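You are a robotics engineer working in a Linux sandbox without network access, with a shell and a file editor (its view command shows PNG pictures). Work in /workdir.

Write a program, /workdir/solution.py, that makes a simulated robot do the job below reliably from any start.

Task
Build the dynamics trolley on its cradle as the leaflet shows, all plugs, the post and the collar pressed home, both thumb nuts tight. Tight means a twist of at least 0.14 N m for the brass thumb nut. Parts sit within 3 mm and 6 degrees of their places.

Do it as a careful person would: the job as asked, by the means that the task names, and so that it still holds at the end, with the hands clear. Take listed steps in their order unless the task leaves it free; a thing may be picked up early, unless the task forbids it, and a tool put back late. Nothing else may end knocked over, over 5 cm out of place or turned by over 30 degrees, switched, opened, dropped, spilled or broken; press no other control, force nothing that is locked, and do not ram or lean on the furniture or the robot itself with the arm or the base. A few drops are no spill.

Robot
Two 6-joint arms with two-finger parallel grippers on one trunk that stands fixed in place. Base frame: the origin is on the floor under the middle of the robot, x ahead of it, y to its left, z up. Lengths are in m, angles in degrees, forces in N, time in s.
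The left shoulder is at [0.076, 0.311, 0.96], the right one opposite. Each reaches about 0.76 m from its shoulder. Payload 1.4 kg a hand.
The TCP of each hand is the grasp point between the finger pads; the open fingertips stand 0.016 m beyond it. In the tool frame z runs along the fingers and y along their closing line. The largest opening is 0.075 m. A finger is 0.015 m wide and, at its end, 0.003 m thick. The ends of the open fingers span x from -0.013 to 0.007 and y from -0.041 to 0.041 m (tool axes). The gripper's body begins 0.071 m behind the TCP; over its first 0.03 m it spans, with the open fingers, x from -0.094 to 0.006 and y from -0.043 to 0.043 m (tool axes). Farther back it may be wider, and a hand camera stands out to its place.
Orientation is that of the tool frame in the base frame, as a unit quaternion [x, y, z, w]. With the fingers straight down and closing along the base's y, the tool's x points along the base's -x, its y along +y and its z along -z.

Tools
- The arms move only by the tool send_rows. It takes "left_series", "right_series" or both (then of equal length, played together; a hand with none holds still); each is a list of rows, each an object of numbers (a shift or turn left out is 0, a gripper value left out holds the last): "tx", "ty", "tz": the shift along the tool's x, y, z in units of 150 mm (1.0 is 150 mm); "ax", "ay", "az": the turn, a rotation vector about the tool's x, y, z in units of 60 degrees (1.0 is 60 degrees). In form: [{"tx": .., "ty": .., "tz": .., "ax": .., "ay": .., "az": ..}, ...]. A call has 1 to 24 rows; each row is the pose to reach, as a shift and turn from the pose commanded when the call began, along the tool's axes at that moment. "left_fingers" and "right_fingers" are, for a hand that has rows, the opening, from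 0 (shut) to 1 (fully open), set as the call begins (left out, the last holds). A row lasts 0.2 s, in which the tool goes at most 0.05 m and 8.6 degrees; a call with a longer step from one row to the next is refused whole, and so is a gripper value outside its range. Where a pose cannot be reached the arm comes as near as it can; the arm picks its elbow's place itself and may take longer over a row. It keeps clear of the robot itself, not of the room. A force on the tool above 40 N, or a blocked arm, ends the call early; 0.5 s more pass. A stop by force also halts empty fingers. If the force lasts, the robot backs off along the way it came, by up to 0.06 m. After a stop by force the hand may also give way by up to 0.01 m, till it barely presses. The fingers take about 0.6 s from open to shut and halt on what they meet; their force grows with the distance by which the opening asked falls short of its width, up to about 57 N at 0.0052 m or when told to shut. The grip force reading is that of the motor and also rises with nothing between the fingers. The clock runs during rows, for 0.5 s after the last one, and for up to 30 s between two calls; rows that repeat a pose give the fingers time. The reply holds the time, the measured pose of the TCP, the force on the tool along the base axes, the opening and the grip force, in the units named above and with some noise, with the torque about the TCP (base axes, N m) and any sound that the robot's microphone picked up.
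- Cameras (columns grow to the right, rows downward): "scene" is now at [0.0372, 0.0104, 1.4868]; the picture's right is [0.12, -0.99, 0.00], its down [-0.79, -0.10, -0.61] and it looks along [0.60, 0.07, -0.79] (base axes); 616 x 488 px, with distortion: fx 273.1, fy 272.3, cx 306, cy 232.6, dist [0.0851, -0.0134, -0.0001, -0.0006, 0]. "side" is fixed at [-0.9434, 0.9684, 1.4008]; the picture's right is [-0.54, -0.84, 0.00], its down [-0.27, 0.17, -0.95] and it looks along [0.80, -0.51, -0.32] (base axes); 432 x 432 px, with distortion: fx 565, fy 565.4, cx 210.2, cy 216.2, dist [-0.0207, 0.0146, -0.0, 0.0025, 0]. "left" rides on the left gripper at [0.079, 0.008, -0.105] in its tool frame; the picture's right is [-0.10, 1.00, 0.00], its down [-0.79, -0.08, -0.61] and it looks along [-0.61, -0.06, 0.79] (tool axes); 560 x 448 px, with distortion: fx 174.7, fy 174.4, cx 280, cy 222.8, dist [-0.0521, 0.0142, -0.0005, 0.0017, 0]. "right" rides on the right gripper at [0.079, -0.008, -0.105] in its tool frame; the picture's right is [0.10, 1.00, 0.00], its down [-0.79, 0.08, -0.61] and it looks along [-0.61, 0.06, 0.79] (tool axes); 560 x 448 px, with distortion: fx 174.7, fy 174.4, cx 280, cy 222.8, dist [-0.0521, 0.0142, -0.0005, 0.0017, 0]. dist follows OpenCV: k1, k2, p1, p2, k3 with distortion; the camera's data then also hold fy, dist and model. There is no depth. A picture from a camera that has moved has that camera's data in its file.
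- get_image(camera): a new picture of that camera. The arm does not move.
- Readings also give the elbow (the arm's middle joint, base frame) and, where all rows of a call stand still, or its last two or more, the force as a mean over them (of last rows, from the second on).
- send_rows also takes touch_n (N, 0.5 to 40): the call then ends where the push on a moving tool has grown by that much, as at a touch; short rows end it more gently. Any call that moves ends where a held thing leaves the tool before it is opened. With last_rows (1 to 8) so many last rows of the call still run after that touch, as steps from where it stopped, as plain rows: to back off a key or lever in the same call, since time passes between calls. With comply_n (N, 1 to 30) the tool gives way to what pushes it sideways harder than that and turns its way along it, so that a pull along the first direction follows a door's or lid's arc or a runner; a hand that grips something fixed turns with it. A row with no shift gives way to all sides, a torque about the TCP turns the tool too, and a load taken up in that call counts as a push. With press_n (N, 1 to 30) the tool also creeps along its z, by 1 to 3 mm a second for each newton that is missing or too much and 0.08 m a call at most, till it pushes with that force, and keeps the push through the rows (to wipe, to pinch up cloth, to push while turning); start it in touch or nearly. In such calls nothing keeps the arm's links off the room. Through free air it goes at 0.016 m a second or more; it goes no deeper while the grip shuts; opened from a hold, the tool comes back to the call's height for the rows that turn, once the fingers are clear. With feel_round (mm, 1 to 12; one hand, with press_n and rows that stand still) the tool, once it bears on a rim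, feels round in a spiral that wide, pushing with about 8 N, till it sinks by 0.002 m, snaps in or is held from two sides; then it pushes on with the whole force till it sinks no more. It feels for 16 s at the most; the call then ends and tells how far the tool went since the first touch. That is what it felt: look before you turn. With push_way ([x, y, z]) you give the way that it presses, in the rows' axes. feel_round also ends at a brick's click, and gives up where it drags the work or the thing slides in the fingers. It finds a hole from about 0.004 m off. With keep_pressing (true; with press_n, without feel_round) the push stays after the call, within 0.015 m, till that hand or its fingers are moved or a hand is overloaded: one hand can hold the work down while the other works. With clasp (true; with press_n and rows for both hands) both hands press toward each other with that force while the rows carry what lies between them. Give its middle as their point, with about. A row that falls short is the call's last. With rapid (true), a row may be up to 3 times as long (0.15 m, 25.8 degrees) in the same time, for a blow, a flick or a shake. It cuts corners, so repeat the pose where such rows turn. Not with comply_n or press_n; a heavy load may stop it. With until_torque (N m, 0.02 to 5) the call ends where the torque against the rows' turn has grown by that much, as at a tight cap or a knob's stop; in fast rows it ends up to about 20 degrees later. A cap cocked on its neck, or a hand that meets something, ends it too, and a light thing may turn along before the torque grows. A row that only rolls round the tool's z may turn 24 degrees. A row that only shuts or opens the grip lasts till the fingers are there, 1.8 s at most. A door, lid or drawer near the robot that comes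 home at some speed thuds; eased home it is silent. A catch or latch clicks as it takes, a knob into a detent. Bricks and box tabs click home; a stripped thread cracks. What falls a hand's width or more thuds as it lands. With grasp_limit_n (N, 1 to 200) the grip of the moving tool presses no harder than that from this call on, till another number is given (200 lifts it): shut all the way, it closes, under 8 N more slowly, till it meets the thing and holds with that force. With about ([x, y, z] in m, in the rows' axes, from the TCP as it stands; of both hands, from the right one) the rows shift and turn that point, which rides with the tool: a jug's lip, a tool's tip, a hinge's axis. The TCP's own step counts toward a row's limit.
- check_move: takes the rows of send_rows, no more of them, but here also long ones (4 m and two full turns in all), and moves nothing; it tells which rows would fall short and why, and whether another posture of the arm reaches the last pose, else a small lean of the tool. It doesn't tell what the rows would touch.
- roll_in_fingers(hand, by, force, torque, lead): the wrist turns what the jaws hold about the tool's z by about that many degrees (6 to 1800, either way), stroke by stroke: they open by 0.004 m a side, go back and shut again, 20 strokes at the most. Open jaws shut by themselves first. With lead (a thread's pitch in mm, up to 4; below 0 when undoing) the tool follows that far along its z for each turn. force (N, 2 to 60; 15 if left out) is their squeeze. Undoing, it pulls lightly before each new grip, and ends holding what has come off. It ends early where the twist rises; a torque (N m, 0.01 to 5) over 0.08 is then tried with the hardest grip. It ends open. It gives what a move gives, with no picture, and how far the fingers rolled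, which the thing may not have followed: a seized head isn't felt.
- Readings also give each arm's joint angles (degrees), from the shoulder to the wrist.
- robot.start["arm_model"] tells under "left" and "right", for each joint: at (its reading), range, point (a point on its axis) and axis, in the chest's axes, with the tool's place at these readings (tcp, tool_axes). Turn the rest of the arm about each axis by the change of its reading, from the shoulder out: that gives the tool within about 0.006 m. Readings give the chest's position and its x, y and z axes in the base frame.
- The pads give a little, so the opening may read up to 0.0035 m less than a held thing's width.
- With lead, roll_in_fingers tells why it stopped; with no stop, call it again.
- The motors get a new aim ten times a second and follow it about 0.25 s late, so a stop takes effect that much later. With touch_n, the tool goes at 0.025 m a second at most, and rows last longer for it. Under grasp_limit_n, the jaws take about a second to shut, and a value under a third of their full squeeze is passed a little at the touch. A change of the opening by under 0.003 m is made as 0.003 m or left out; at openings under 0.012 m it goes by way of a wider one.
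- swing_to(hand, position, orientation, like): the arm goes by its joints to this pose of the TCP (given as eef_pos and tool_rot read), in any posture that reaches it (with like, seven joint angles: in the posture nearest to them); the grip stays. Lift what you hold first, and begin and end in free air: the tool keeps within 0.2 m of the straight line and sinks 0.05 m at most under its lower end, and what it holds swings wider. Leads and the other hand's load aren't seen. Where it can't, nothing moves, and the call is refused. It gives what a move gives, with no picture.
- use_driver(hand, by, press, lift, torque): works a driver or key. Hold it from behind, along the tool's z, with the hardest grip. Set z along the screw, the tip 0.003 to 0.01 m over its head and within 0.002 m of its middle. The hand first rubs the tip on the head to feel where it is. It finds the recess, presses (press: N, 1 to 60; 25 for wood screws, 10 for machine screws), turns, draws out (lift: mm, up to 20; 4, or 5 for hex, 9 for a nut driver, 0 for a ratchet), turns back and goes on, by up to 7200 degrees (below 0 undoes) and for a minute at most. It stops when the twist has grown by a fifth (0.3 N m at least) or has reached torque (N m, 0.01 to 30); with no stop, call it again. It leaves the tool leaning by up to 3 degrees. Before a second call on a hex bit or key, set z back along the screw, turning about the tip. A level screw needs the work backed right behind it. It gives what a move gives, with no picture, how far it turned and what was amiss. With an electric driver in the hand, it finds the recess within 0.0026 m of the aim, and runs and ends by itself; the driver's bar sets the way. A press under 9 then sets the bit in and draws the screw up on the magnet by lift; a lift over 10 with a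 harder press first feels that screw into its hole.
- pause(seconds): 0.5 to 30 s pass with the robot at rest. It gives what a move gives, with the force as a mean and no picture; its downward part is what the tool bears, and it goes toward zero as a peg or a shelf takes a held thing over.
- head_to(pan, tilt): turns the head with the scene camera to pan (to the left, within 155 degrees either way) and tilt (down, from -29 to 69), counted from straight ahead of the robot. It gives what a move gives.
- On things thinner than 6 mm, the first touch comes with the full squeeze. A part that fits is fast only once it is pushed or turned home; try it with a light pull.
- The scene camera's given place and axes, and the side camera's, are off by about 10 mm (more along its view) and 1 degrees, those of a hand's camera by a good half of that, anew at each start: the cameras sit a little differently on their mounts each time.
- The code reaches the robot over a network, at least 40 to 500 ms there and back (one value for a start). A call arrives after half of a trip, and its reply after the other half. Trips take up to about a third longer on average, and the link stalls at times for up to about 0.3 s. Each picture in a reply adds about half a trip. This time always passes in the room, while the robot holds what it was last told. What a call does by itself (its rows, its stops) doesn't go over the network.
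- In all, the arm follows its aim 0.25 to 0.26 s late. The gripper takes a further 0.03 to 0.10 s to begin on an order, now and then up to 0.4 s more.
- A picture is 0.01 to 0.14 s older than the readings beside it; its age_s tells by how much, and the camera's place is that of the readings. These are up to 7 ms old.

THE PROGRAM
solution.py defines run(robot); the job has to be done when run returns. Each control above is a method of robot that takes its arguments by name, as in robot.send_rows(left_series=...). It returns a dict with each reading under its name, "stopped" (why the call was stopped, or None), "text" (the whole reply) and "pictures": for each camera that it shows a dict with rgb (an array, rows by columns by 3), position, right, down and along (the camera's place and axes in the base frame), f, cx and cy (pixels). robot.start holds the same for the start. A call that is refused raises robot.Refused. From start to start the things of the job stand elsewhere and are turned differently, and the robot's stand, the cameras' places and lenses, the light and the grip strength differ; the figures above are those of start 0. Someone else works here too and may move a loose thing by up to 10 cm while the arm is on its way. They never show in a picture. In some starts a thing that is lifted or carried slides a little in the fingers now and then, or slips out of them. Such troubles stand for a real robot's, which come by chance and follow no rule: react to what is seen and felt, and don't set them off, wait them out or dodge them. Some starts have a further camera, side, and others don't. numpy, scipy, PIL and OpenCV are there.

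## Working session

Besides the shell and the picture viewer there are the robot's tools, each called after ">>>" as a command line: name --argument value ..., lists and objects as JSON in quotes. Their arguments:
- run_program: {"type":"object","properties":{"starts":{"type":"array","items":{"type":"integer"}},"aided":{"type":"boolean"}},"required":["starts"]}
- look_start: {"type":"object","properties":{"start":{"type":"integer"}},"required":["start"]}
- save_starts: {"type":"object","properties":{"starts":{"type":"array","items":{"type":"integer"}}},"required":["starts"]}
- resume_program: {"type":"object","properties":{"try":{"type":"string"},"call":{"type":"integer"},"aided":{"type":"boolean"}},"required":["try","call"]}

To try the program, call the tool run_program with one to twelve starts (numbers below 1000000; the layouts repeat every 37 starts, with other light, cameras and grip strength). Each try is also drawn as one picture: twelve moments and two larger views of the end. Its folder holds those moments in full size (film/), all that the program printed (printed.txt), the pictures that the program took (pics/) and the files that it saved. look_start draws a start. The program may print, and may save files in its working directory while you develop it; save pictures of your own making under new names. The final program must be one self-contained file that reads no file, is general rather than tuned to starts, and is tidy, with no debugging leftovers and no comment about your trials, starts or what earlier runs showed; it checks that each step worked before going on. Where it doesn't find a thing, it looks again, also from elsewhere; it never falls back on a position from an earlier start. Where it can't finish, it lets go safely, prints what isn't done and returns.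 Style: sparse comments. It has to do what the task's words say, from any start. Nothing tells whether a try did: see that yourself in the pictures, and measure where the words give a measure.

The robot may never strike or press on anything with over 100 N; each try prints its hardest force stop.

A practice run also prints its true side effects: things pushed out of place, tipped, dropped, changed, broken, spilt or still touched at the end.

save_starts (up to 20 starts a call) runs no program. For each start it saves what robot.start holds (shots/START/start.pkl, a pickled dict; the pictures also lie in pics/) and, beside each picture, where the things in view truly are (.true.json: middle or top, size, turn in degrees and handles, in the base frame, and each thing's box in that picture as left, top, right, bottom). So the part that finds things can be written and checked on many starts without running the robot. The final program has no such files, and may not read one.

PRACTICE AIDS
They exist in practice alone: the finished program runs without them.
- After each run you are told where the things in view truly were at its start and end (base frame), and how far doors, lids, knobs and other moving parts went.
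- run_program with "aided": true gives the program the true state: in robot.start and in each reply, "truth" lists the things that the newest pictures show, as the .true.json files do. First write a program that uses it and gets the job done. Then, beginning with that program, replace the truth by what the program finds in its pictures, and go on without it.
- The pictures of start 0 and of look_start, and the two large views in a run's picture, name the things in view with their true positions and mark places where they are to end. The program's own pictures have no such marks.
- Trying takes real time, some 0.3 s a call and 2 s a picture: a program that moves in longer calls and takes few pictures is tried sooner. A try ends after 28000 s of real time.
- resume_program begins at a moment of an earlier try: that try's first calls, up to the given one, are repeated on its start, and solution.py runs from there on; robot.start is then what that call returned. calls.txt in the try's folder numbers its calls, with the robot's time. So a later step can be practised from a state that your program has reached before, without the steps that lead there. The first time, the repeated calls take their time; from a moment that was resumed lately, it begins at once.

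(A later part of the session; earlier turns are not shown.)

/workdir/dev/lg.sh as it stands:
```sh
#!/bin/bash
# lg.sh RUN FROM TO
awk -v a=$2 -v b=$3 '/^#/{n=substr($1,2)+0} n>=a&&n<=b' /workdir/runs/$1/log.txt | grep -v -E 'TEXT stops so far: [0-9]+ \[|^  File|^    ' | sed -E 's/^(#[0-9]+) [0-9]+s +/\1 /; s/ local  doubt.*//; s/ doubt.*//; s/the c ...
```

```bash
cd /workdir; ls runs | tail -8; for s in 7 4; do echo == $s; grep -E 'TROUBLE|ENTER|HOME|REVIEW|POKE|DONE|PLAN|STROKES|attempt' runs/025_start$s/log.txt | sed -E 's/^(#[0-9]+) /\1 /' | cut -c1-150; done
```

```text
024_start33
024_start7
025_start0
025_start1
025_start23
025_start26
025_start4
025_start7
== 7
#16 38s PLAN wheel set 1.3 [('l', 7, 5)] 3s
#45 89s ENTER wheel set (0, 2.5) True lean 12 2
#48 93s HOME wheel set True False [0.3 1.6 0.7]0 T[-3.1 -2.3 -0.6]/15 F[-3 2 -1]
#52 96s REVIEW wheel set 0.56 [-0.7 -0.5 0.1]1 T[-2.8 -2.5 -0.7]/11
#53 103s DONE 0 wheel set
#53 103s PLAN wheel set 1.2 [('l', 7, 0)] 2s
#81 156s ENTER wheel set (0, 2.5) True lean 2 2
#84 160s HOME wheel set True False [-0.3 1.5 -0.3]1 T[-1.6 -1.6 -0.5]/3 F[-1 -0 -1]
#88 163s REVIEW wheel set 0.68 [0.7 -0.3 -0.2]1 T[-1.2 -2.6 -0.6]/11
#89 170s DONE 1 wheel set
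#89 170s PLAN ballast 1.5 [('l', 60, 10)] 1s
#123 227s ENTER ballast (0, 2.5) False lean 5 2
#149 260s ENTER ballast (2.5, 5.5) False lean 19 2
#173 291s ENTER ballast (1.5, 3.5) False lean 6 2
#199 324s ENTER ballast (3.5, 7.5) False lean 18 2
#201 327s TROUBLE Trouble the ballast does not go in insert217<bring31<fit74
Fitting the ballast, attempt 1: the ballast does not go in.
#206 335s PLAN ballast 0.5 [('l', 60, 20)] 0s
#230 366s ENTER ballast (0, 2.5) False lean 5 2
#256 399s ENTER ballast (2.5, 5.5) False lean 21 2
#278 428s ENTER ballast (1.5, 3.5) False lean 5 2
#302 458s ENTER ballast (3.5, 7.5) False lean 17 2
#304 461s TROUBLE Trouble the ballast does not go in insert217<bring31<fit74
Fitting the ballast, attempt 2: the ballast does not go in.
#318 490s PLAN ballast 2.2 [('r', 60, 27)] 0s
#356 553s ENTER ballast (0, 2.5) True lean 18 2
#359 558s HOME ballast True False [1.6 -1.0 0.8]1 T[-6.1 -3.1 -0.1]/0 F[-0 -1 -2]
#363 562s REVIEW ballast 0.62 [0.1 -0.1 -0.5]1 T[-5.7 -3.5 -0.1]/0
#365 570s DONE 2 ballast
#373 587s PLAN keeper 6.8 [('l', 40, 0), ('r', 17, 90)] 3s
#387 618s TROUBLE Trouble the right arm cannot reach slide156<hand_over102<bring30<fit74
Fitting the keeper, attempt 1: the right arm cannot reach.
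#389 622s PLAN keeper 4.9 [('l', 40, 6), ('r', 17, 87)] 1s
#421 670s ENTER keeper (0, 2.5) True lean 22 2
#425 675s HOME keeper True True [-0.1 0.7 0.8]1 T[-5.7 -3.1 0.5]/2 F[-1 0 -0]
#429 686s DONE 3 keeper
#436 701s PLAN keeper 6.6 [('r', 40, 40), ('l', 17, 90)] 1s
#450 728s TROUBLE Trouble the right fingers do not get to the keeper close_on54<grasp71<bring28<fit74
Fitting the keeper, attempt 1: the right fingers do not get to the keeper.
#460 750s PLAN keeper 6.6 [('l', 40, 2), ('r', 17, 89)] 1s
#522 850s ENTER keeper (0, 2.5) True lean 30 2
#526 856s HOME keeper True True [1.0 1.5 1.3]2 T[-5.3 -3.2 1.1]/2 F[-0 1 0]
#530 867s DONE 4 keeper
#530 867s PLAN tow eye 3.3 [('r', 31, 40)] 1s
#567 926s ENTER tow eye (0, 2.5) False lean 39 2
#593 960s ENTER tow eye (2.5, 5.5) False lean 39 2
#617 992s ENTER tow eye (1.5, 3.5) False lean 38 2
#640 1020s ENTER tow eye (3.5, 7.5) True lean 38 2
#647 1031s HOME tow eye True True [1.5 0.4 0.2]2 T? F[-7 -7 -2]
#649 1034s TROUBLE Trouble the right arm is held up follow143<slide157<let_go26<release197<bring32<fit74
Fitting the tow eye, attempt 1: the right arm is held up.
#652 1038s DONE 5 tow eye
#652 1038s PLAN buffer 1.0 [('r', 31, 1)] 2s
#679 1090s ENTER buffer (0, 2.5) True lean 2 2
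#683 1095s HOME buffer True True [-0.4 0.4 0.7]1 T[-6.7 -3.5 0.5]/2 F[-1 -1 0]
#687 1109s DONE 6 buffer
#687 1109s PLAN deck 1.5 [('l', 54, 10)] 2s
#715 1159s ENTER deck (0, 2.5) True lean 9 2
#718 1164s HOME deck True False [-0.0 0.5 0.3]0 T[-6.4 -1.9 0.3]/0 F[-3 1 -2]
#722 1167s REVIEW deck 0.79 [-0.4 0.6 0.1]0 T[-6.3 -2.1 0.3]/0
#723 1174s DONE 7 deck
#723 1174s PLAN nut 2.5 [('l', 21, 20)] 1s
#749 1220s ENTER nut (0, 2.5) True lean 19 2
#752 1224s HOME nut True False [-0.6 0.9 -0.0]1 T[-6.5 -2.3 0.5]/0 F[-2 1 -0]
#756 1227s REVIEW nut 0.76 [-0.0 0.7 -0.7]2 T[-6.3 -1.9 0.5]/0
#758 1238s STROKES left 11 0
#874 1515s DONE 8 nut
#874 1515s PLAN nut 2.0 [('r', 21, 0)] 1s
#912 1577s ENTER nut (0, 2.5) True lean 1 2
#915 1581s HOME nut True False [-0.4 -1.2 -0.2]0 T[-6.9 -2.7 0.4]/0 F[-1 0 1]
#919 1584s REVIEW nut 0.73 [-0.3 0.1 -0.3]1 T[-7.1 -2.9 0.4]/0
#921 1593s STROKES right 11 10
#1047 1886s DONE 9 nut
#1047 1886s PLAN post 1.5 [('r', 11, 10)] 1s
#1074 1936s ENTER post (0, 2.5) True lean 13 2
#1084 1947s HOME post True False [-1.7 0.1 -3.2]1 T[-8.1 -1.8 7.5]/5 F[-1 -1 -0]
#1088 1953s REVIEW post 0.57 [-0.8 0.2 5.9]1 T[-8.1 -2.6 7.5]/3
#1088 1953s POKE post
#1110 1993s REVIEW post 0.33 [-1.2 0.5 5.5]2 T[-5.8 -3.9 4.5]/2
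#1110 1993s POKE post
#1120 2013s DONE 10 post
#1120 2013s PLAN brass mass 2.5 [('r', 48, 21)] 1s
#1143 2051s ENTER brass mass (0, 2.5) True lean 20 2
#1146 2057s HOME brass mass True False [0.5 -0.1 0.3]0 T[-6.9 -3.6 1.7]/0 F[-2 -2 -2]
#1150 2060s REVIEW brass mass 0.61 [0.4 -0.3 -0.5]3 T[-6.9 -4.2 1.8]/0
#1151 2067s DONE 11 brass mass
#1151 2067s PLAN brass mass 2.8 [('r', 48, 19)] 1s
#1177 2113s ENTER brass mass (0, 2.5) True lean 19 2
#1182 2118s HOME brass mass False False [0.8 -0.2 7.0]0 T[-6.8 -4.0 8.1]/1 F[-2 -1 0]
#1205 2149s ENTER brass mass (2.5, 5.5) False lean 20 2
#1219 2166s ENTER brass mass (1.5, 3.5) True lean 18 2
#1224 2171s HOME brass mass False False [0.6 -0.2 6.9]1 T[-6.9 -4.1 8.1]/1 F[-2 -1 -1]
#1246 2201s ENTER brass mass (3.5, 7.5) False lean 20 2
#1248 2203s TROUBLE Trouble the brass mass does not go in insert217<bring31<fit74
Fitting the brass mass, attempt 1: the brass mass does not go in.
#1252 2209s PLAN brass mass 0.7 [('r', 48, 22)] 0s
#1262 2223s ENTER brass mass (0, 2.5) True lean 19 2
#1267 2228s HOME brass mass False False [-0.1 -0.3 6.9]1 T[-6.9 -3.1 8.2]/1 F[-2 -1 -0]
#1286 2254s ENTER brass mass (2.5, 5.5) True lean 19 2
#1291 2259s HOME brass mass False False [0.7 0.7 7.2]1 T[-6.9 -3.1 8.2]/1 F[-1 0 0]
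#1307 2281s ENTER brass mass (1.5, 3.5) True lean 20 2
#1312 2286s HOME brass mass False False [0.9 -0.3 7.4]0 T[-5.9 -3.1 8.2]/2 F[-3 -2 1]
#1332 2313s ENTER brass mass (3.5, 7.5) True lean 19 2
#1337 2318s HOME brass mass False False [0.4 -0.4 7.2]1 T[-6.9 -4.1 8.1]/1 F[-4 -3 -1]
#1340 2325s TROUBLE Trouble the brass mass does not go in insert217<bring31<fit74
Fitting the brass mass, attempt 2: the brass mass does not go in.
#1348 2342s TROUBLE Trouble the right arm is held up follow143<slide157<let_go26<set_down136<bring17<fit74
Fitting the brass mass, attempt 3: the right arm is held up.
#1356 2358s PLAN brass mass 5.0 [('l', 48, 5)] 3s
#1381 2411s ENTER brass mass (0, 2.5) True lean 8 2
#1384 2417s HOME brass mass True False [0.9 1.3 0.9]0 T[-7.7 -3.2 1.9]/0 F[-5 2 -1]
#1388 2420s REVIEW brass mass 0.60 [0.1 0.1 0.8]0 T[-7.7 -3.5 1.9]/0
#1390 2433s DONE 12 brass mass
#1390 2433s PLAN red mass 2.1 [('r', 48, 19)] 1s
#1427 2494s ENTER red mass (0, 2.5) False lean 21 2
#1451 2522s ENTER red mass (2.5, 5.5) False lean 22 2
#1463 2536s ENTER red mass (1.5, 3.5) True lean 20 2
#1468 2541s HOME red mass True False [0.8 0.5 2.7]3 T[-6.5 -3.1 4.9]/1 F[1 -0 1]
#1472 2546s REVIEW red mass 0.73 [0.5 0.0 0.9]1 T[-6.5 -3.2 1.8]/0
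#1474 2556s DONE 13 red mass
#1474 2556s PLAN clip 2.5 [('r', 28, 30)] 2s
#1504 2606s ENTER clip (0, 2.5) True lean 31 2
#1508 2612s HOME clip True True [-0.5 1.7 -0.1]1 T[-6.1 -2.5 1.0]/0 F[-0 -1 1]
#1511 2620s DONE 14 clip
#1511 2620s PLAN collar 2.8 [('r', 24, 19)] 1s
#1537 2668s ENTER collar (0, 2.5) True lean 17 2
#1542 2676s HOME collar True True [-0.5 0.4 -0.2]1 T[-6.2 -3.5 2.1]/1 F[-1 0 -1]
#1546 2686s DONE 15 collar
#1546 2686s PLAN card 2.0 [('r', 2, 30)] 1s
#1570 2729s ENTER card (0, 2.5) True lean 32 2
#1573 2733s HOME card True False [-0.7 -0.5 0.3]0 T[-6.1 -4.0 0.7]/1 F[0 1 0]
#1577 2737s REVIEW card 0.72 [0.2 -1.4 0.6]0 T[-6.2 -3.9 0.5]/0
#1579 2746s DONE 16 card
== 4
#16 35s PLAN wheel set 1.6 [('l', 7, 10)] 3s
#56 96s ENTER wheel set (0, 2.5) False lean 18 2
#82 124s ENTER wheel set (2.5, 5.5) False lean 17 2
#105 150s ENTER wheel set (1.5, 3.5) True lean 19 2
#108 154s HOME wheel set True False [-0.3 -3.6 2.0]0 T[-3.6 1.0 -0.2]/28 F[-4 3 -1]
#112 157s REVIEW wheel set 0.60 [0.4 0.0 0.3]0 T[-3.7 0.7 -0.3]/28
#113 164s DONE 0 wheel set
#113 164s PLAN wheel set 1.2 [('l', 7, 0)] 2s
#144 210s ENTER wheel set (0, 2.5) True lean 1 2
#149 213s HOME wheel set False False [-0.5 0.2 4.0]2 T[-0.4 1.2 3.3]/2 F[2 -4 0]
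#172 240s ENTER wheel set (2.5, 5.5) True lean 7 2
#177 244s HOME wheel set False False [-3.7 0.0 6.0]1 T[-4.3 2.3 5.2]/4 F[2 -2 1]
#191 262s ENTER wheel set (1.5, 3.5) True lean 14 2
#194 265s HOME wheel set True False [0.5 -0.5 -0.3]0 T[-0.3 2.3 -0.9]/13 F[5 -5 2]
#198 268s REVIEW wheel set 0.60 [0.1 0.5 -0.1]1 T[-0.7 1.8 -1.0]/11
#199 274s DONE 1 wheel set
#199 274s PLAN ballast 1.9 [('l', 60, 19)] 1s
#234 324s ENTER ballast (0, 2.5) True lean 13 2
#237 328s HOME ballast True False [0.3 -1.3 1.1]1 T[-2.4 0.6 0.9]/2 F[-2 1 -3]
#241 332s REVIEW ballast 0.72 [0.4 0.6 -1.2]1 T[-2.1 1.1 -0.0]/0
#242 337s DONE 2 ballast
#242 337s PLAN keeper 2.7 [('l', 17, 29)] 2s
#264 375s ENTER keeper (0, 2.5) True lean 31 2
#274 386s HOME keeper True False [0.6 -0.2 0.4]1 T[-4.7 0.4 0.5]/2 F[3 -3 1]
#278 391s REVIEW keeper 0.72 [0.6 -0.1 -0.3]2 T[-3.8 0.3 0.5]/2
#278 391s POKE keeper
#295 424s DONE 3 keeper
#295 424s PLAN keeper 1.1 [('l', 17, 0)] 0s
#321 468s ENTER keeper (0, 2.5) True lean 3 2
#325 472s HOME keeper True True [-0.8 -0.7 -1.0]1 T[-1.1 -0.2 -0.2]/2 F[2 -4 1]
#329 484s DONE 4 keeper
#329 484s PLAN tow eye 2.6 [('r', 31, 20)] 1s
#370 546s ENTER tow eye (0, 2.5) False lean 20 2
#393 573s ENTER tow eye (2.5, 5.5) False lean 25 2
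#417 599s ENTER tow eye (1.5, 3.5) False lean 21 2
#431 614s ENTER tow eye (3.5, 7.5) True lean 21 2
#434 618s HOME tow eye True True [0.9 1.9 -0.8]1 T? F[-2 -2 -0]
#438 628s DONE 5 tow eye
#438 628s PLAN buffer 1.3 [('r', 31, 9)] 2s
#472 684s ENTER buffer (0, 2.5) True lean 10 2
#476 688s HOME buffer True True [0.4 0.7 -0.8]3 T[-4.3 0.4 -0.2]/1 F[-1 -0 -0]
#480 700s DONE 6 buffer
#480 700s PLAN deck 3.1 [('l', 26, 0)] 2s
#509 752s ENTER deck (0, 2.5) True lean 2 2
#512 756s HOME deck True False [-1.7 -0.1 1.8]1 T[-0.6 1.2 3.4]/1 F[-2 2 -2]
#516 760s REVIEW deck 0.69 [0.9 0.9 -0.9]1 T[-1.9 0.9 -0.5]/0
#517 766s DONE 7 deck
#517 766s PLAN nut 2.1 [('r', 21, 10)] 1s
#543 810s ENTER nut (0, 2.5) True lean 9 2
#546 813s HOME nut True False [0.8 0.4 1.6]0 T[-2.8 -0.2 0.6]/0 F[-6 -4 -2]
#550 816s REVIEW nut 0.67 [0.2 -0.3 -0.2]1 T[-1.4 -0.0 -0.4]/0
#552 824s STROKES left 11 0
#673 1097s DONE 8 nut
#673 1097s PLAN nut 1.9 [('r', 21, 0)] 1s
#695 1135s ENTER nut (0, 2.5) True lean 1 2
#698 1139s HOME nut True False [-1.1 0.1 -0.4]1 T[-2.7 -0.2 -0.3]/0 F[-4 -1 -1]
#702 1142s REVIEW nut 0.71 [-0.2 0.4 -0.7]0 T[-2.6 0.5 -0.3]/0
#703 1148s STROKES right 11 0
#812 1407s DONE 9 nut
#812 1407s PLAN post 1.0 [('r', 11, 10)] 1s
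#847 1461s ENTER post (0, 2.5) False lean 10 2
#870 1487s ENTER post (2.5, 5.5) True lean 7 2
#878 1496s HOME post True True [1.7 -1.8 -12.1]0 T[-3.0 1.3 1.2]/3 F[0 -0 -0]
#882 1508s DONE 10 post
#882 1508s PLAN brass mass 2.1 [('r', 48, 10)] 1s
#911 1554s ENTER brass mass (0, 2.5) True lean 10 2
#914 1559s HOME brass mass True False [1.5 0.4 -0.4]1 T[-1.9 -0.6 1.2]/1 F[0 -1 -1]
#918 1563s REVIEW brass mass 0.60 [0.4 -0.3 0.5]1 T[-1.8 -1.2 1.3]/0
#920 1572s DONE 11 brass mass
#920 1572s PLAN brass mass 2.4 [('r', 48, 10)] 1s
#948 1617s ENTER brass mass (0, 2.5) True lean 7 2
#951 1622s HOME brass mass True False [1.2 -0.8 0.9]1 T[-2.2 -1.0 1.2]/1 F[-2 -1 -1]
#955 1625s REVIEW brass mass 0.57 [-0.2 -0.9 0.5]1 T[-2.3 -1.0 1.3]/0
#957 1638s DONE 12 brass mass
#957 1638s PLAN red mass 1.7 [('r', 48, 11)] 1s
#990 1688s ENTER red mass (0, 2.5) True lean 11 2
#995 1693s HOME red mass True False [0.2 0.2 1.9]3 T[-2.4 -0.9 3.2]/1 F[-0 0 -0]
#999 1698s REVIEW red mass 0.74 [0.4 -0.1 0.6]0 T[-2.6 0.2 1.1]/0
#1001 1706s DONE 13 red mass
#1001 1706s PLAN clip 1.2 [('r', 30, 20)] 2s
#1030 1751s ENTER clip (0, 2.5) True lean 19 2
#1035 1757s HOME clip True True [1.0 -0.1 0.4]0 T[-1.1 -0.5 0.4]/1 F[-4 -3 -2]
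#1039 1767s DONE 14 clip
#1039 1767s PLAN collar 2.2 [('r', 24, 11)] 1s
#1042 1775s TROUBLE Trouble the collar is not where it was approach67<grasp71<bring28<fit74
Fitting the collar, attempt 1: the collar is not where it was.
#1055 1793s PLAN collar 2.4 [('r', 24, 10)] 1s
#1080 1834s ENTER collar (0, 2.5) True lean 9 2
#1084 1839s HOME collar True True [1.3 0.2 1.1]1 T[-2.5 0.3 1.6]/1 F[0 1 0]
#1088 1851s DONE 15 collar
#1088 1851s PLAN card 1.5 [('r', 2, 20)] 1s
#1117 1904s ENTER card (0, 2.5) True lean 24 2
#1120 1908s HOME card True False [0.9 -0.8 0.4]0 T[-1.7 -1.0 1.2]/1 F[3 3 2]
#1124 1911s REVIEW card 0.72 [0.2 -1.3 0.5]0 T[-1.6 -0.6 1.3]/1
#1126 1919s DONE 16 card
```

```bash
cd /workdir; for s in 1 26 23 0; do echo == $s; grep -E 'TROUBLE|ENTER|HOME|REVIEW|POKE|DONE|PLAN|STROKES|TRUTH|inspect' runs/025_start$s/log.txt | sed -E 's/^(#[0-9]+) /\1 /' | cut -c1-150 | tail -n 45; done
```

```text
== 1
#15 28s   TRUTH axle keeper [-55 -26 -15] [0.243, 0.181, 0.749] 71.0 90
#16 33s PLAN wheel set 1.6 [('l', 7, 10)] 4s
#42 76s ENTER wheel set (0, 2.5) True lean 18 2
#47 79s HOME wheel set True False [-0.1 0.2 1.9]1 T[-2.3 -1.2 2.0]/27 F[-4 4 -1]
#51 83s REVIEW wheel set 0.59 [-0.1 0.3 -0.1]1 T[-2.8 -0.1 0.1]/34
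#52 90s DONE 0 wheel set
#52 90s PLAN wheel set 1.2 [('l', 7, 0)] 2s
#82 131s ENTER wheel set (0, 2.5) True lean 0 2
#85 134s HOME wheel set True False [0.8 0.3 0.3]0 T[-1.7 -0.4 -0.5]/1 F[-2 1 -1]
#89 137s REVIEW wheel set 0.57 [0.5 -0.0 0.1]1 T[-1.9 -1.0 -0.8]/1
#90 142s DONE 1 wheel set
#90 142s PLAN ballast 1.9 [('l', 60, 19)] 1s
#121 183s ENTER ballast (0, 2.5) True lean 13 2
#124 187s HOME ballast True False [0.6 -0.5 1.0]1 T[-2.4 -0.1 1.5]/2 F[-1 0 -3]
#128 190s REVIEW ballast 0.70 [0.9 1.0 -1.3]1 T[-2.5 0.3 0.6]/0
#129 195s DONE 2 ballast
#129 195s PLAN keeper 2.8 [('r', 17, 30)] 2s
#170 255s ENTER keeper (0, 2.5) True lean 34 2
#179 262s HOME keeper True False [0.5 0.4 1.8]1 T[-1.7 -1.3 2.1]/3 F[-3 0 0]
#183 266s REVIEW keeper 0.73 [0.7 0.3 1.6]1 T[-1.0 -1.3 2.1]/3
#183 266s POKE keeper
#196 289s DONE 3 keeper
#203 303s inspect keeper [251.0 184.0 758.0] True [243.7 183.0 748.3][79.8 54.0 54.0]
#203 303s PLAN keeper 6.7 [('r', 14, 51), ('l', 17, 92)] 1s
#204 309s TROUBLE Trouble the right arm has no free way travel198<approach62<grasp71<bring28<fit74
#210 320s PLAN keeper 6.8 [('r', 40, 13), ('l', 17, 93)] 1s
#224 341s TROUBLE Trouble the right fingers do not get to the keeper close_on54<grasp71<bring28<fit74
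#228 351s TROUBLE Trouble the right arm is held up follow143<travel195<view102<refind254<bring22<fit74
#235 361s PLAN keeper 6.9 [('r', 14, 52), ('l', 17, 94)] 1s
#236 368s TROUBLE Trouble the right arm has no free way travel198<approach62<grasp71<bring28<fit74
#242 381s PLAN keeper 6.9 [('r', 40, 13), ('l', 17, 93)] 1s
#247 394s TROUBLE Trouble the right arm is held up follow143<slide157<approach65<grasp71<bring28<fit74
#258 414s PLAN keeper 7.9 [('r', 14, 53), ('l', 17, 95)] 1s
#259 422s TROUBLE Trouble the right arm has no free way travel198<approach62<grasp71<bring28<fit74
    c.mount(*STEPS[k]); c.say('DONE',k,STEPS[k][0]); dump(c,f's{r.n}.pkl')
== 26
#18 39s PLAN wheel set 1.3 [('l', 7, 5)] 3s
#45 88s ENTER wheel set (0, 2.5) True lean 9 2
#48 92s HOME wheel set True False [0.0 -0.7 1.9]0 T[-1.1 -0.1 -0.3]/11 F[-3 3 -1]
#52 95s REVIEW wheel set 0.61 [0.5 -0.4 0.3]1 T[-1.9 -1.0 -0.2]/11
#53 101s DONE 0 wheel set
#53 101s PLAN wheel set 1.2 [('l', 7, 0)] 2s
#78 141s ENTER wheel set (0, 2.5) True lean 1 2
#81 145s HOME wheel set True False [-0.1 -0.2 0.3]0 T[-1.7 -1.0 -0.9]/2 F[-0 0 -1]
#85 148s REVIEW wheel set 0.60 [0.8 0.0 -0.2]0 T[-1.7 0.1 -1.0]/11
#86 155s DONE 1 wheel set
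#86 155s PLAN ballast 1.4 [('l', 60, 9)] 1s
#122 211s ENTER ballast (0, 2.5) False lean 8 2
#144 238s ENTER ballast (2.5, 5.5) False lean 14 2
#170 269s ENTER ballast (1.5, 3.5) False lean 2 2
#195 299s ENTER ballast (3.5, 7.5) False lean 14 2
#197 301s TROUBLE Trouble the ballast does not go in insert217<bring31<fit74
#202 309s PLAN ballast 1.0 [('l', 60, 16)] 0s
#229 341s ENTER ballast (0, 2.5) False lean 16 2
#255 372s ENTER ballast (2.5, 5.5) False lean 3 2
#277 400s ENTER ballast (1.5, 3.5) False lean 13 2
#281 402s TROUBLE LinAlgError SVD did not converge _raise_linalgerror_svd_nonconvergence172<svd1862<scipy.spatial.transform._rotation.Rotation.from_ma
#291 425s TROUBLE Trouble the left arm is held up follow143<travel199<view102<refind254<bring22<fit74
#295 429s TROUBLE Trouble the left arm is held up follow143<travel199<view102<refind254<bring22<fit74
#299 434s TROUBLE Trouble the left arm is held up follow143<travel199<view102<refind254<bring22<fit74
#303 438s TROUBLE Trouble the left arm is held up follow143<travel199<view102<refind254<bring22<fit74
    c.mount(*STEPS[k]); c.say('DONE',k,STEPS[k][0]); dump(c,f's{r.n}.pkl')
== 23
#14 27s TROUBLE Trouble the right arm is held up follow143<travel199<view102<survey176<<lambda>8
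#25 43s   TRUTH axle keeper [25 -59 -15] [0.344, 0.25, 0.749] -165.0 90
#33 62s PLAN wheel set 1.1 [('l', 7, 0)] 3s
#56 100s ENTER wheel set (0, 2.5) True lean 1 2
#59 103s HOME wheel set True False [0.5 0.6 0.9]0 T[-0.0 0.0 -0.3]/3 F[-1 1 -0]
#63 106s REVIEW wheel set 0.57 [-0.4 -0.1 0.4]1 T[-0.1 -1.4 -0.3]/11
#64 112s DONE 0 wheel set
#64 112s PLAN wheel set 1.2 [('l', 7, 0)] 2s
#90 159s ENTER wheel set (0, 2.5) True lean 1 2
#93 162s HOME wheel set True False [0.6 -0.1 0.0]0 T[1.0 -0.2 -1.0]/3 F[1 -1 1]
#97 165s REVIEW wheel set 0.49 [0.7 -0.3 0.1]1 T[1.6 -1.1 -1.0]/11
#99 174s DONE 1 wheel set
#99 174s PLAN ballast 1.4 [('l', 60, 10)] 1s
#135 226s ENTER ballast (0, 2.5) False lean 1 2
#157 248s ENTER ballast (2.5, 5.5) False lean 15 2
#181 272s ENTER ballast (1.5, 3.5) False lean 3 2
#193 285s ENTER ballast (3.5, 7.5) True lean 11 2
#198 289s HOME ballast False False [2.4 -2.5 5.6]3 T[1.7 -4.2 6.7]/3 F[-2 0 -4]
#200 292s TROUBLE Trouble the ballast does not go in insert217<bring31<fit74
#205 299s PLAN ballast 0.1 [('l', 60, 7)] 0s
#231 326s ENTER ballast (0, 2.5) False lean 15 2
#254 349s ENTER ballast (2.5, 5.5) False lean 4 2
#276 371s ENTER ballast (1.5, 3.5) False lean 14 2
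#301 397s ENTER ballast (3.5, 7.5) False lean 4 2
#303 399s TROUBLE Trouble the ballast does not go in insert217<bring31<fit74
#319 433s PLAN ballast 1.5 [('l', 30, 2)] 0s
#354 481s ENTER ballast (0, 2.5) False lean 9 2
#380 507s ENTER ballast (2.5, 5.5) False lean 9 2
#406 534s ENTER ballast (1.5, 3.5) False lean 6 2
#428 555s ENTER ballast (3.5, 7.5) False lean 8 2
#430 557s TROUBLE Trouble the ballast does not go in insert217<bring31<fit74
#435 564s PLAN ballast 1.1 [('l', 30, 9)] 0s
#462 596s ENTER ballast (0, 2.5) False lean 8 2
#488 623s ENTER ballast (2.5, 5.5) False lean 9 2
#510 646s ENTER ballast (1.5, 3.5) False lean 8 2
#536 674s ENTER ballast (3.5, 7.5) False lean 8 2
#538 676s TROUBLE Trouble the ballast does not go in insert217<bring31<fit74
    c.mount(*STEPS[k]); c.say('DONE',k,STEPS[k][0]); dump(c,f's{r.n}.pkl')
== 0
#825 1540s DONE 9 nut
#825 1540s PLAN post 3.1 [('r', 11, 40)] 1s
#861 1601s ENTER post (0, 2.5) False lean 40 2
#887 1633s ENTER post (2.5, 5.5) True lean 40 2
#891 1640s HOME post True True [2.4 -0.7 1.5]1 T[-1.1 -1.4 1.0]/2 F[3 3 1]
#895 1651s DONE 10 post
#895 1651s PLAN brass mass 2.9 [('l', 48, 31)] 0s
#930 1712s ENTER brass mass (0, 2.5) True lean 29 2
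#933 1718s HOME brass mass True False [2.0 0.1 0.4]0 T[-1.1 -1.4 0.9]/1 F[-2 2 -1]
#937 1721s REVIEW brass mass 0.62 [0.8 -0.4 -0.3]1 T[-0.8 -1.5 1.0]/0
#938 1728s DONE 11 brass mass
#938 1728s PLAN brass mass 4.0 [('r', 48, 39)] 1s
#964 1777s ENTER brass mass (0, 2.5) True lean 39 2
#969 1783s HOME brass mass False False [1.1 0.3 4.8]1 T[-1.0 -1.4 5.0]/1 F[-3 -2 0]
#986 1807s ENTER brass mass (2.5, 5.5) True lean 40 2
#991 1812s HOME brass mass False False [0.7 0.1 5.2]0 T[-2.1 -1.3 6.1]/1 F[-3 -2 -1]
#1009 1837s ENTER brass mass (1.5, 3.5) True lean 41 2
#1014 1843s HOME brass mass False False [1.4 0.2 8.4]1 T[-1.1 -1.3 9.1]/1 F[-4 -4 -2]
#1028 1863s ENTER brass mass (3.5, 7.5) True lean 41 2
#1033 1868s HOME brass mass False False [1.2 0.2 5.1]1 T[-1.2 -0.3 5.1]/1 F[-3 -3 -1]
#1036 1876s TROUBLE Trouble the brass mass does not go in insert217<bring31<fit74
#1041 1885s PLAN brass mass 1.6 [('r', 48, 41)] 0s
#1054 1901s ENTER brass mass (0, 2.5) True lean 39 2
#1059 1906s HOME brass mass False False [0.7 0.1 6.3]1 T[-1.3 -0.3 7.2]/0 F[4 2 1]
#1072 1925s ENTER brass mass (2.5, 5.5) True lean 40 2
#1077 1931s HOME brass mass False False [1.1 -0.2 5.5]1 T[-1.3 -1.3 6.2]/1 F[-2 -2 0]
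#1087 1945s ENTER brass mass (1.5, 3.5) True lean 40 2
#1092 1951s HOME brass mass False False [1.0 -0.0 5.5]1 T[-1.4 -1.3 6.2]/0 F[-4 -3 -1]
#1107 1972s ENTER brass mass (3.5, 7.5) True lean 41 2
#1112 1978s HOME brass mass False False [0.8 0.4 4.7]0 T[-1.4 -0.3 5.2]/1 F[-4 -4 -0]
#1115 1985s TROUBLE Trouble the brass mass does not go in insert217<bring31<fit74
#1126 2009s   TRUTH brass mass [-23 2 -745] [0.227, -0.148, 0.004] -80.0 0
#1138 2042s inspect brass mass [596.0 112.0 758.0] False [-0.0 -0.0 -1260.2][-0.0 0.0 -0.0]
#1147 2061s inspect brass mass [374.0 -248.0 758.0] False [-0.0 -0.0 -1260.4][-0.0 0.0 -0.0]
#1150 2066s TROUBLE Trouble the brass mass was not found search245<refind258<bring22<fit74
#1159 2088s inspect brass mass [596.0 112.0 758.0] False [-0.0 -0.0 -1260.4][-0.0 0.0 -0.0]
#1168 2106s inspect brass mass [371.0 -245.0 758.0] False [-0.0 -0.0 -1260.5][-0.0 0.0 -0.0]
#1171 2112s TROUBLE Trouble the brass mass was not found search245<refind258<bring22<fit74
#1179 2125s inspect brass mass [596.0 112.0 758.0] False [-0.0 -0.0 -1260.6][-0.0 0.0 -0.0]
#1188 2142s inspect brass mass [374.0 -248.0 758.0] False [-0.0 0.0 -1260.6][0.0 0.0 -0.0]
#1191 2148s TROUBLE Trouble the brass mass was not found search245<refind258<bring22<fit74
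#1202 2169s inspect brass mass [596.0 109.0 758.0] False [0.0 -0.0 -1260.7][-0.0 -0.0 -0.0]
#1209 2185s inspect brass mass [374.0 -248.0 758.0] False [0.0 -0.0 -1260.8][-0.0 -0.0 -0.0]
#1212 2191s TROUBLE Trouble the brass mass was not found search245<refind258<bring22<fit74
    c.mount(*STEPS[k]); c.say('DONE',k,STEPS[k][0]); dump(c,f's{r.n}.pkl')
```

```bash
cd /workdir; cat tmp/held.py; bash dev/lg.sh 025_start23 0 16; python3 tmp/held.py 025_start23 1 16 | cut -c1-220
```

```text
import sys; sys.path.insert(0,'/workdir/dev')
from lib import *
def joints(run,a,b):
    d=glob.glob(f'/workdir/runs/{run}')[0]
    st,log=pickle.load(open(d+'/log.pkl','rb'))
    class R: start=st
    c=Cell(R)
    cmd={}; sc=np.repeat([150,np.pi/3],3)
    for n,name,k,r in log:
        if n>b: break
        if name=='get_image': continue
        for h in c.hands:
            q0=h.q; h.read(r)
            if name=='swing_to' and k['hand']==h.name:
                T=at(*np.array(k['position'])*1000); T[:3,:3]=Rotation.from_quat(k['orientation']).as_matrix(); cmd[h.name]=T
                if n>=a: print(n,'swing',h.name,fmt(np.degrees(h.chain.solve(T)-h.q),2))
            if h.name+'_series' in k and h.name in cmd:
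                rows=k[h.name+'_series']; Ts=[cmd[h.name]@step(np.array([w.get(x,0) for x in ('tx','ty','tz','ax','ay','az')])*sc) for w in rows]; cmd[h.name]=Ts[-1]
                if n>=a:
                    print(n,h.name[0],len(rows),f"t{r['time_s']:.1f}",'q',fmt(np.degrees(h.q),1),'dq',fmt(np.degrees(h.q-q0),1),'aim-q',fmt(np.degrees(h.chain.solve(Ts[-1])-h.q),2),'F',fmt(h.force),f'{h.opening:.1f}',r.get('heard',''))
                    print('    ',[l for l in r['text'].split('\n') if l.strip() and not l.startswith(('time_s','left_','right_','chest','head'))])
            if r['stopped']: cmd[h.name]=h.chain.pose(h.q)
joints(sys.argv[1],int(sys.argv[2]),int(sys.argv[3]))
#8 look l board 0.55
#10 look l cradle 0.60
#13 look r board 0.72
#14 FOLLOW [54.1 58.3 35.8 71.8 97.9 -35.0] [0.1 1.3 -2.6 0.1 0.1 0.1]
#14 TROUBLE Trouble the right arm is held up follow143<travel199<view102<survey176<<lambda>8
Survey, attempt 1: the right arm is held up.
1 swing left [0.01 0.01 -0.01 0.01 -0.02 0.01]
2 swing right [-0.00 0.00 -0.01 0.00 -0.00 -0.00]
3 l 13 t5.0 q [-28.7 8.9 94.8 76.5 89.9 -28.3] dq [-59.4 -6.1 9.8 -3.4 -0.3 -58.4] aim-q [-0.32 -1.21 0.99 -0.96 -0.50 -1.01] F [4.0 1.7 1.9] 74.9 
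     ["left joints allow a turn about the tool's z of: [90.0, -160.0]"]
4 r 12 t8.1 q [-29.1 8.6 95.5 75.6 90.5 -28.9] dq [-57.1 -2.3 11.3 -9.5 1.2 -56.4] aim-q [0.07 -0.95 0.32 -0.02 0.07 -0.40] F [3.8 -1.6 1.6] 74.9 
     ["right joints allow a turn about the tool's z of: [160.0, -90.0]"]
7 l 7 t13.5 q [-4.8 35.1 80.0 78.1 96.6 -26.6] dq [23.9 26.2 -14.9 1.7 6.7 2.0] aim-q [0.11 1.24 -0.72 0.48 0.87 0.56] F [-5.2 -1.1 0.0] 74.9 
     ["left joints allow a turn about the tool's z of: [90.0, -150.0]"]
9 l 11 t16.7 q [32.9 46.3 55.8 78.9 91.7 -35.7] dq [37.7 11.3 -24.2 0.8 -4.9 -9.1] aim-q [-0.07 1.56 -1.34 0.70 -0.60 -0.81] F [-5.5 3.8 -1.2] 74.9 
     ["left joints allow a turn about the tool's z of: [80.0, -160.0]"]
11 l 15 t20.8 q [-28.9 8.8 95.2 75.9 89.8 -28.6] dq [-61.9 -37.5 39.4 -3.0 -1.9 7.1] aim-q [-0.07 -1.17 0.72 -0.48 -0.37 0.50] F [3.3 1.8 1.3] 74.9 
     ["left joints allow a turn about the tool's z of: [90.0, -150.0]"]
12 r 13 t24.1 q [31.2 35.6 79.1 72.4 102.8 -32.5] dq [60.3 27.0 -16.5 -3.2 12.3 -3.4] aim-q [0.02 1.28 -1.19 -0.28 1.06 -0.44] F [-4.3 -2.7 -0.7] 74.9 
     ["right joints allow a turn about the tool's z of: [160.0, -80.0]"]
14 r 11 t27.4 q [54.3 59.6 33.2 71.8 98.0 -34.9] dq [23.0 24.0 -45.9 -0.6 -4.8 -2.4] aim-q [-0.04 0.12 1.71 -0.81 -0.78 -0.62] F [-3.2 -4.8 -0.6] 74.9 
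     ["right joints allow a turn about the tool's z of: [60.0, -80.0]"]
15 l 2 t28.4 q [-28.9 8.8 95.2 75.9 89.8 -28.6] dq [-0.0 0.1 -0.0 0.0 0.0 -0.0] aim-q [-0.03 -0.19 -0.07 -0.05 0.04 -0.06] F [-0.4 -1.1 0.2] 74.9 
     ["left joints allow a turn about the tool's z of: [90.0, -150.0]"]
16 r 2 t29.4 q [54.3 59.6 32.0 72.4 98.0 -35.0] dq [0.0 0.0 -1.1 0.5 0.1 0.0] aim-q [-0.08 -0.19 0.98 -0.48 -0.09 -0.00] F [-1.7 -3.1 -0.4] 74.9 
     ["right joints allow a turn about the tool's z of: [20.0, -80.0]"]
```

```bash
cd /workdir; bash dev/lg.sh 025_start1 203 260;  bash dev/lg.sh 025_start26 277 300
```

```text
#203 look l cradle 0.78
#203 inspect keeper [251.0 184.0 758.0] True [243.7 183.0 748.3][79.8 54.0 54.0]
#203 PLAN keeper 6.7 [('r', 14, 51), ('l', 17, 92)] 1s
#204 TROUBLE Trouble the right arm has no free way travel198<approach62<grasp71<bring28<fit74
Fitting the keeper, attempt 1: the right arm has no free way.
#208 look l wheel set 0.64 keeper 0.71
#210 look l wheel set 9.00 keeper 0.73
#210 PLAN keeper 6.8 [('r', 40, 13), ('l', 17, 93)] 1s
#214 look r wheel set 9.00 keeper 0.64
#215 TEXT right hand out of reach, approached as far as the arm can: row 1 (row 1: the arm would meet the robot's body; short by 0.014 m and 1.0 degrees) [-2.8 -5.8 0.8]
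#216 look r wheel set 9.00 keeper 0.72
#217 TEXT right hand out of reach, approached as far as the arm can: row 2 (row 2: the arm would meet the robot's body; short by 0.004 m and 1.0 degrees) [-1.5 -4.6 -0.2]
#219 settle 5.15 in 3
#220 TEXT right hand out of reach, approached as far as the arm can: row 5 (row 5: the arm would meet the robot's body; short by 0.006 m and 0 degrees) [-0.4 -0.2 1.6]
#221 TEXT right hand out of reach, approached as far as the arm can: row 1 (row 1: the arm would meet the robot's body; short by 0.004 m and 1.0 degrees) [0.6 1.1 2.4]
#224 settle 48.49 in 4
#224 closed 47.0/39.6 [-6.8 3.6 -38.4][0.2 1.7 0.3]
#224 TROUBLE Trouble the right fingers do not get to the keeper close_on54<grasp71<bring28<fit74
Fitting the keeper, attempt 2: the right fingers do not get to the keeper.
#228 FOLLOW [-28.7 8.7 95.2 76.1 90.0 -28.7] [-2.2 -3.3 -8.3 7.9 -0.8 -0.9]
#228 TROUBLE Trouble the right arm is held up follow143<travel195<view102<refind254<bring22<fit74
Fitting the keeper, attempt 3: the right arm is held up.
#230 TEXT right hand out of reach, approached as far as the arm can: row 1 (row 1: joint 4 at its end (1 is at the shoulder); short by 0.006 m and 0 degrees) [-0.3 0.6 -1
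#233 look l wheel set 0.67 keeper 0.71
#235 look l wheel set 9.00 keeper 0.69
#235 PLAN keeper 6.9 [('r', 14, 52), ('l', 17, 94)] 1s
#236 TROUBLE Trouble the right arm has no free way travel198<approach62<grasp71<bring28<fit74
Fitting the keeper, attempt 4: the right arm has no free way.
#240 look l wheel set 0.65 keeper 0.73
#242 look l wheel set 9.00 keeper 0.71
#242 PLAN keeper 6.9 [('r', 40, 13), ('l', 17, 93)] 1s
#246 look r wheel set 9.00 keeper 0.67
#247 TEXT right hand out of reach, approached as far as the arm can: row 1 (row 1: the arm would meet the robot's body; short by 0.018 m and 4.0 degrees) [-2.9 -6.4 0.8]
#247 FOLLOW [68.5 66.0 47.4 66.7 74.7 -90.4] [0.1 -3.7 3.5 -0.7 0.6 -0.7]
#247 TROUBLE Trouble the right arm is held up follow143<slide157<approach65<grasp71<bring28<fit74
Fitting the keeper, attempt 5: the right arm is held up.
#256 look l wheel set 0.67 keeper 0.72
#258 look l wheel set 9.00 keeper 0.71
#258 PLAN keeper 7.9 [('r', 14, 53), ('l', 17, 95)] 1s
#259 TROUBLE Trouble the right arm has no free way travel198<approach62<grasp71<bring28<fit74
Fitting the keeper, attempt 6: the right arm has no free way.
Traceback (most recent call last):
lib.Trouble: fitting the keeper failed
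#277 pushed False [6.4 -6.8 6.8]7 T[2.9 -6.9 8.2]/6 F[-1 1 -3]
#277 ENTER ballast (1.5, 3.5) False lean 13 2
#279 sunk [11.0 -10.1 22.0]9 T[6.9 -9.9 22.2]/7 F[3 -3 -5]
#281 locate lr 0.55 moved [0.1 0.7 -0.2][2.7 -0.6 -0.6] T[-3.1 -0.8 1.8]/7 
#281 TROUBLE LinAlgError SVD did not converge _raise_linalgerror_svd_nonconvergence172<svd1862<scipy.spatial.transform._rotation.Rotation.from_matrix1159<rotvec36<angle65
Fitting the ballast, attempt 2: SVD did not converge.
#291 TEXT left hand out of reach, approached as far as the arm can: row 5 (row 5: the arm would meet the other arm; short by 0.011 m and 5.0 degrees) [-1.5 3.0 1.1]
#291 FOLLOW [57.4 36.8 102.1 54.5 92.0 -35.1] [-1.9 -6.6 7.6 -6.8 -1.1 -1.9]
#291 TROUBLE Trouble the left arm is held up follow143<travel199<view102<refind254<bring22<fit74
Fitting the ballast, attempt 3: the left arm is held up.
#295 TEXT left hand out of reach, approached as far as the arm can: row 2 (row 2: the arm would meet the other arm; short by 0.006 m and 3.0 degrees) [-1.9 3.1 0.6]
#295 FOLLOW [57.4 36.8 102.1 54.5 92.0 -35.1] [-2.1 -7.5 8.9 -8.6 -0.7 -2.1]
#295 TROUBLE Trouble the left arm is held up follow143<travel199<view102<refind254<bring22<fit74
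Fitting the ballast, attempt 4: the left arm is held up.
#299 TEXT left hand out of reach, approached as far as the arm can: row 2 (row 2: the arm would meet the other arm; short by 0.004 m and 2.0 degrees) [-2.1 2.8 1.3]
#299 FOLLOW [57.4 36.8 102.1 54.5 92.0 -35.1] [-2.2 -7.4 8.7 -9.3 -0.7 -2.3]
#299 TROUBLE Trouble the left arm is held up follow143<travel199<view102<refind254<bring22<fit74
Fitting the ballast, attempt 5: the left arm is held up.
```

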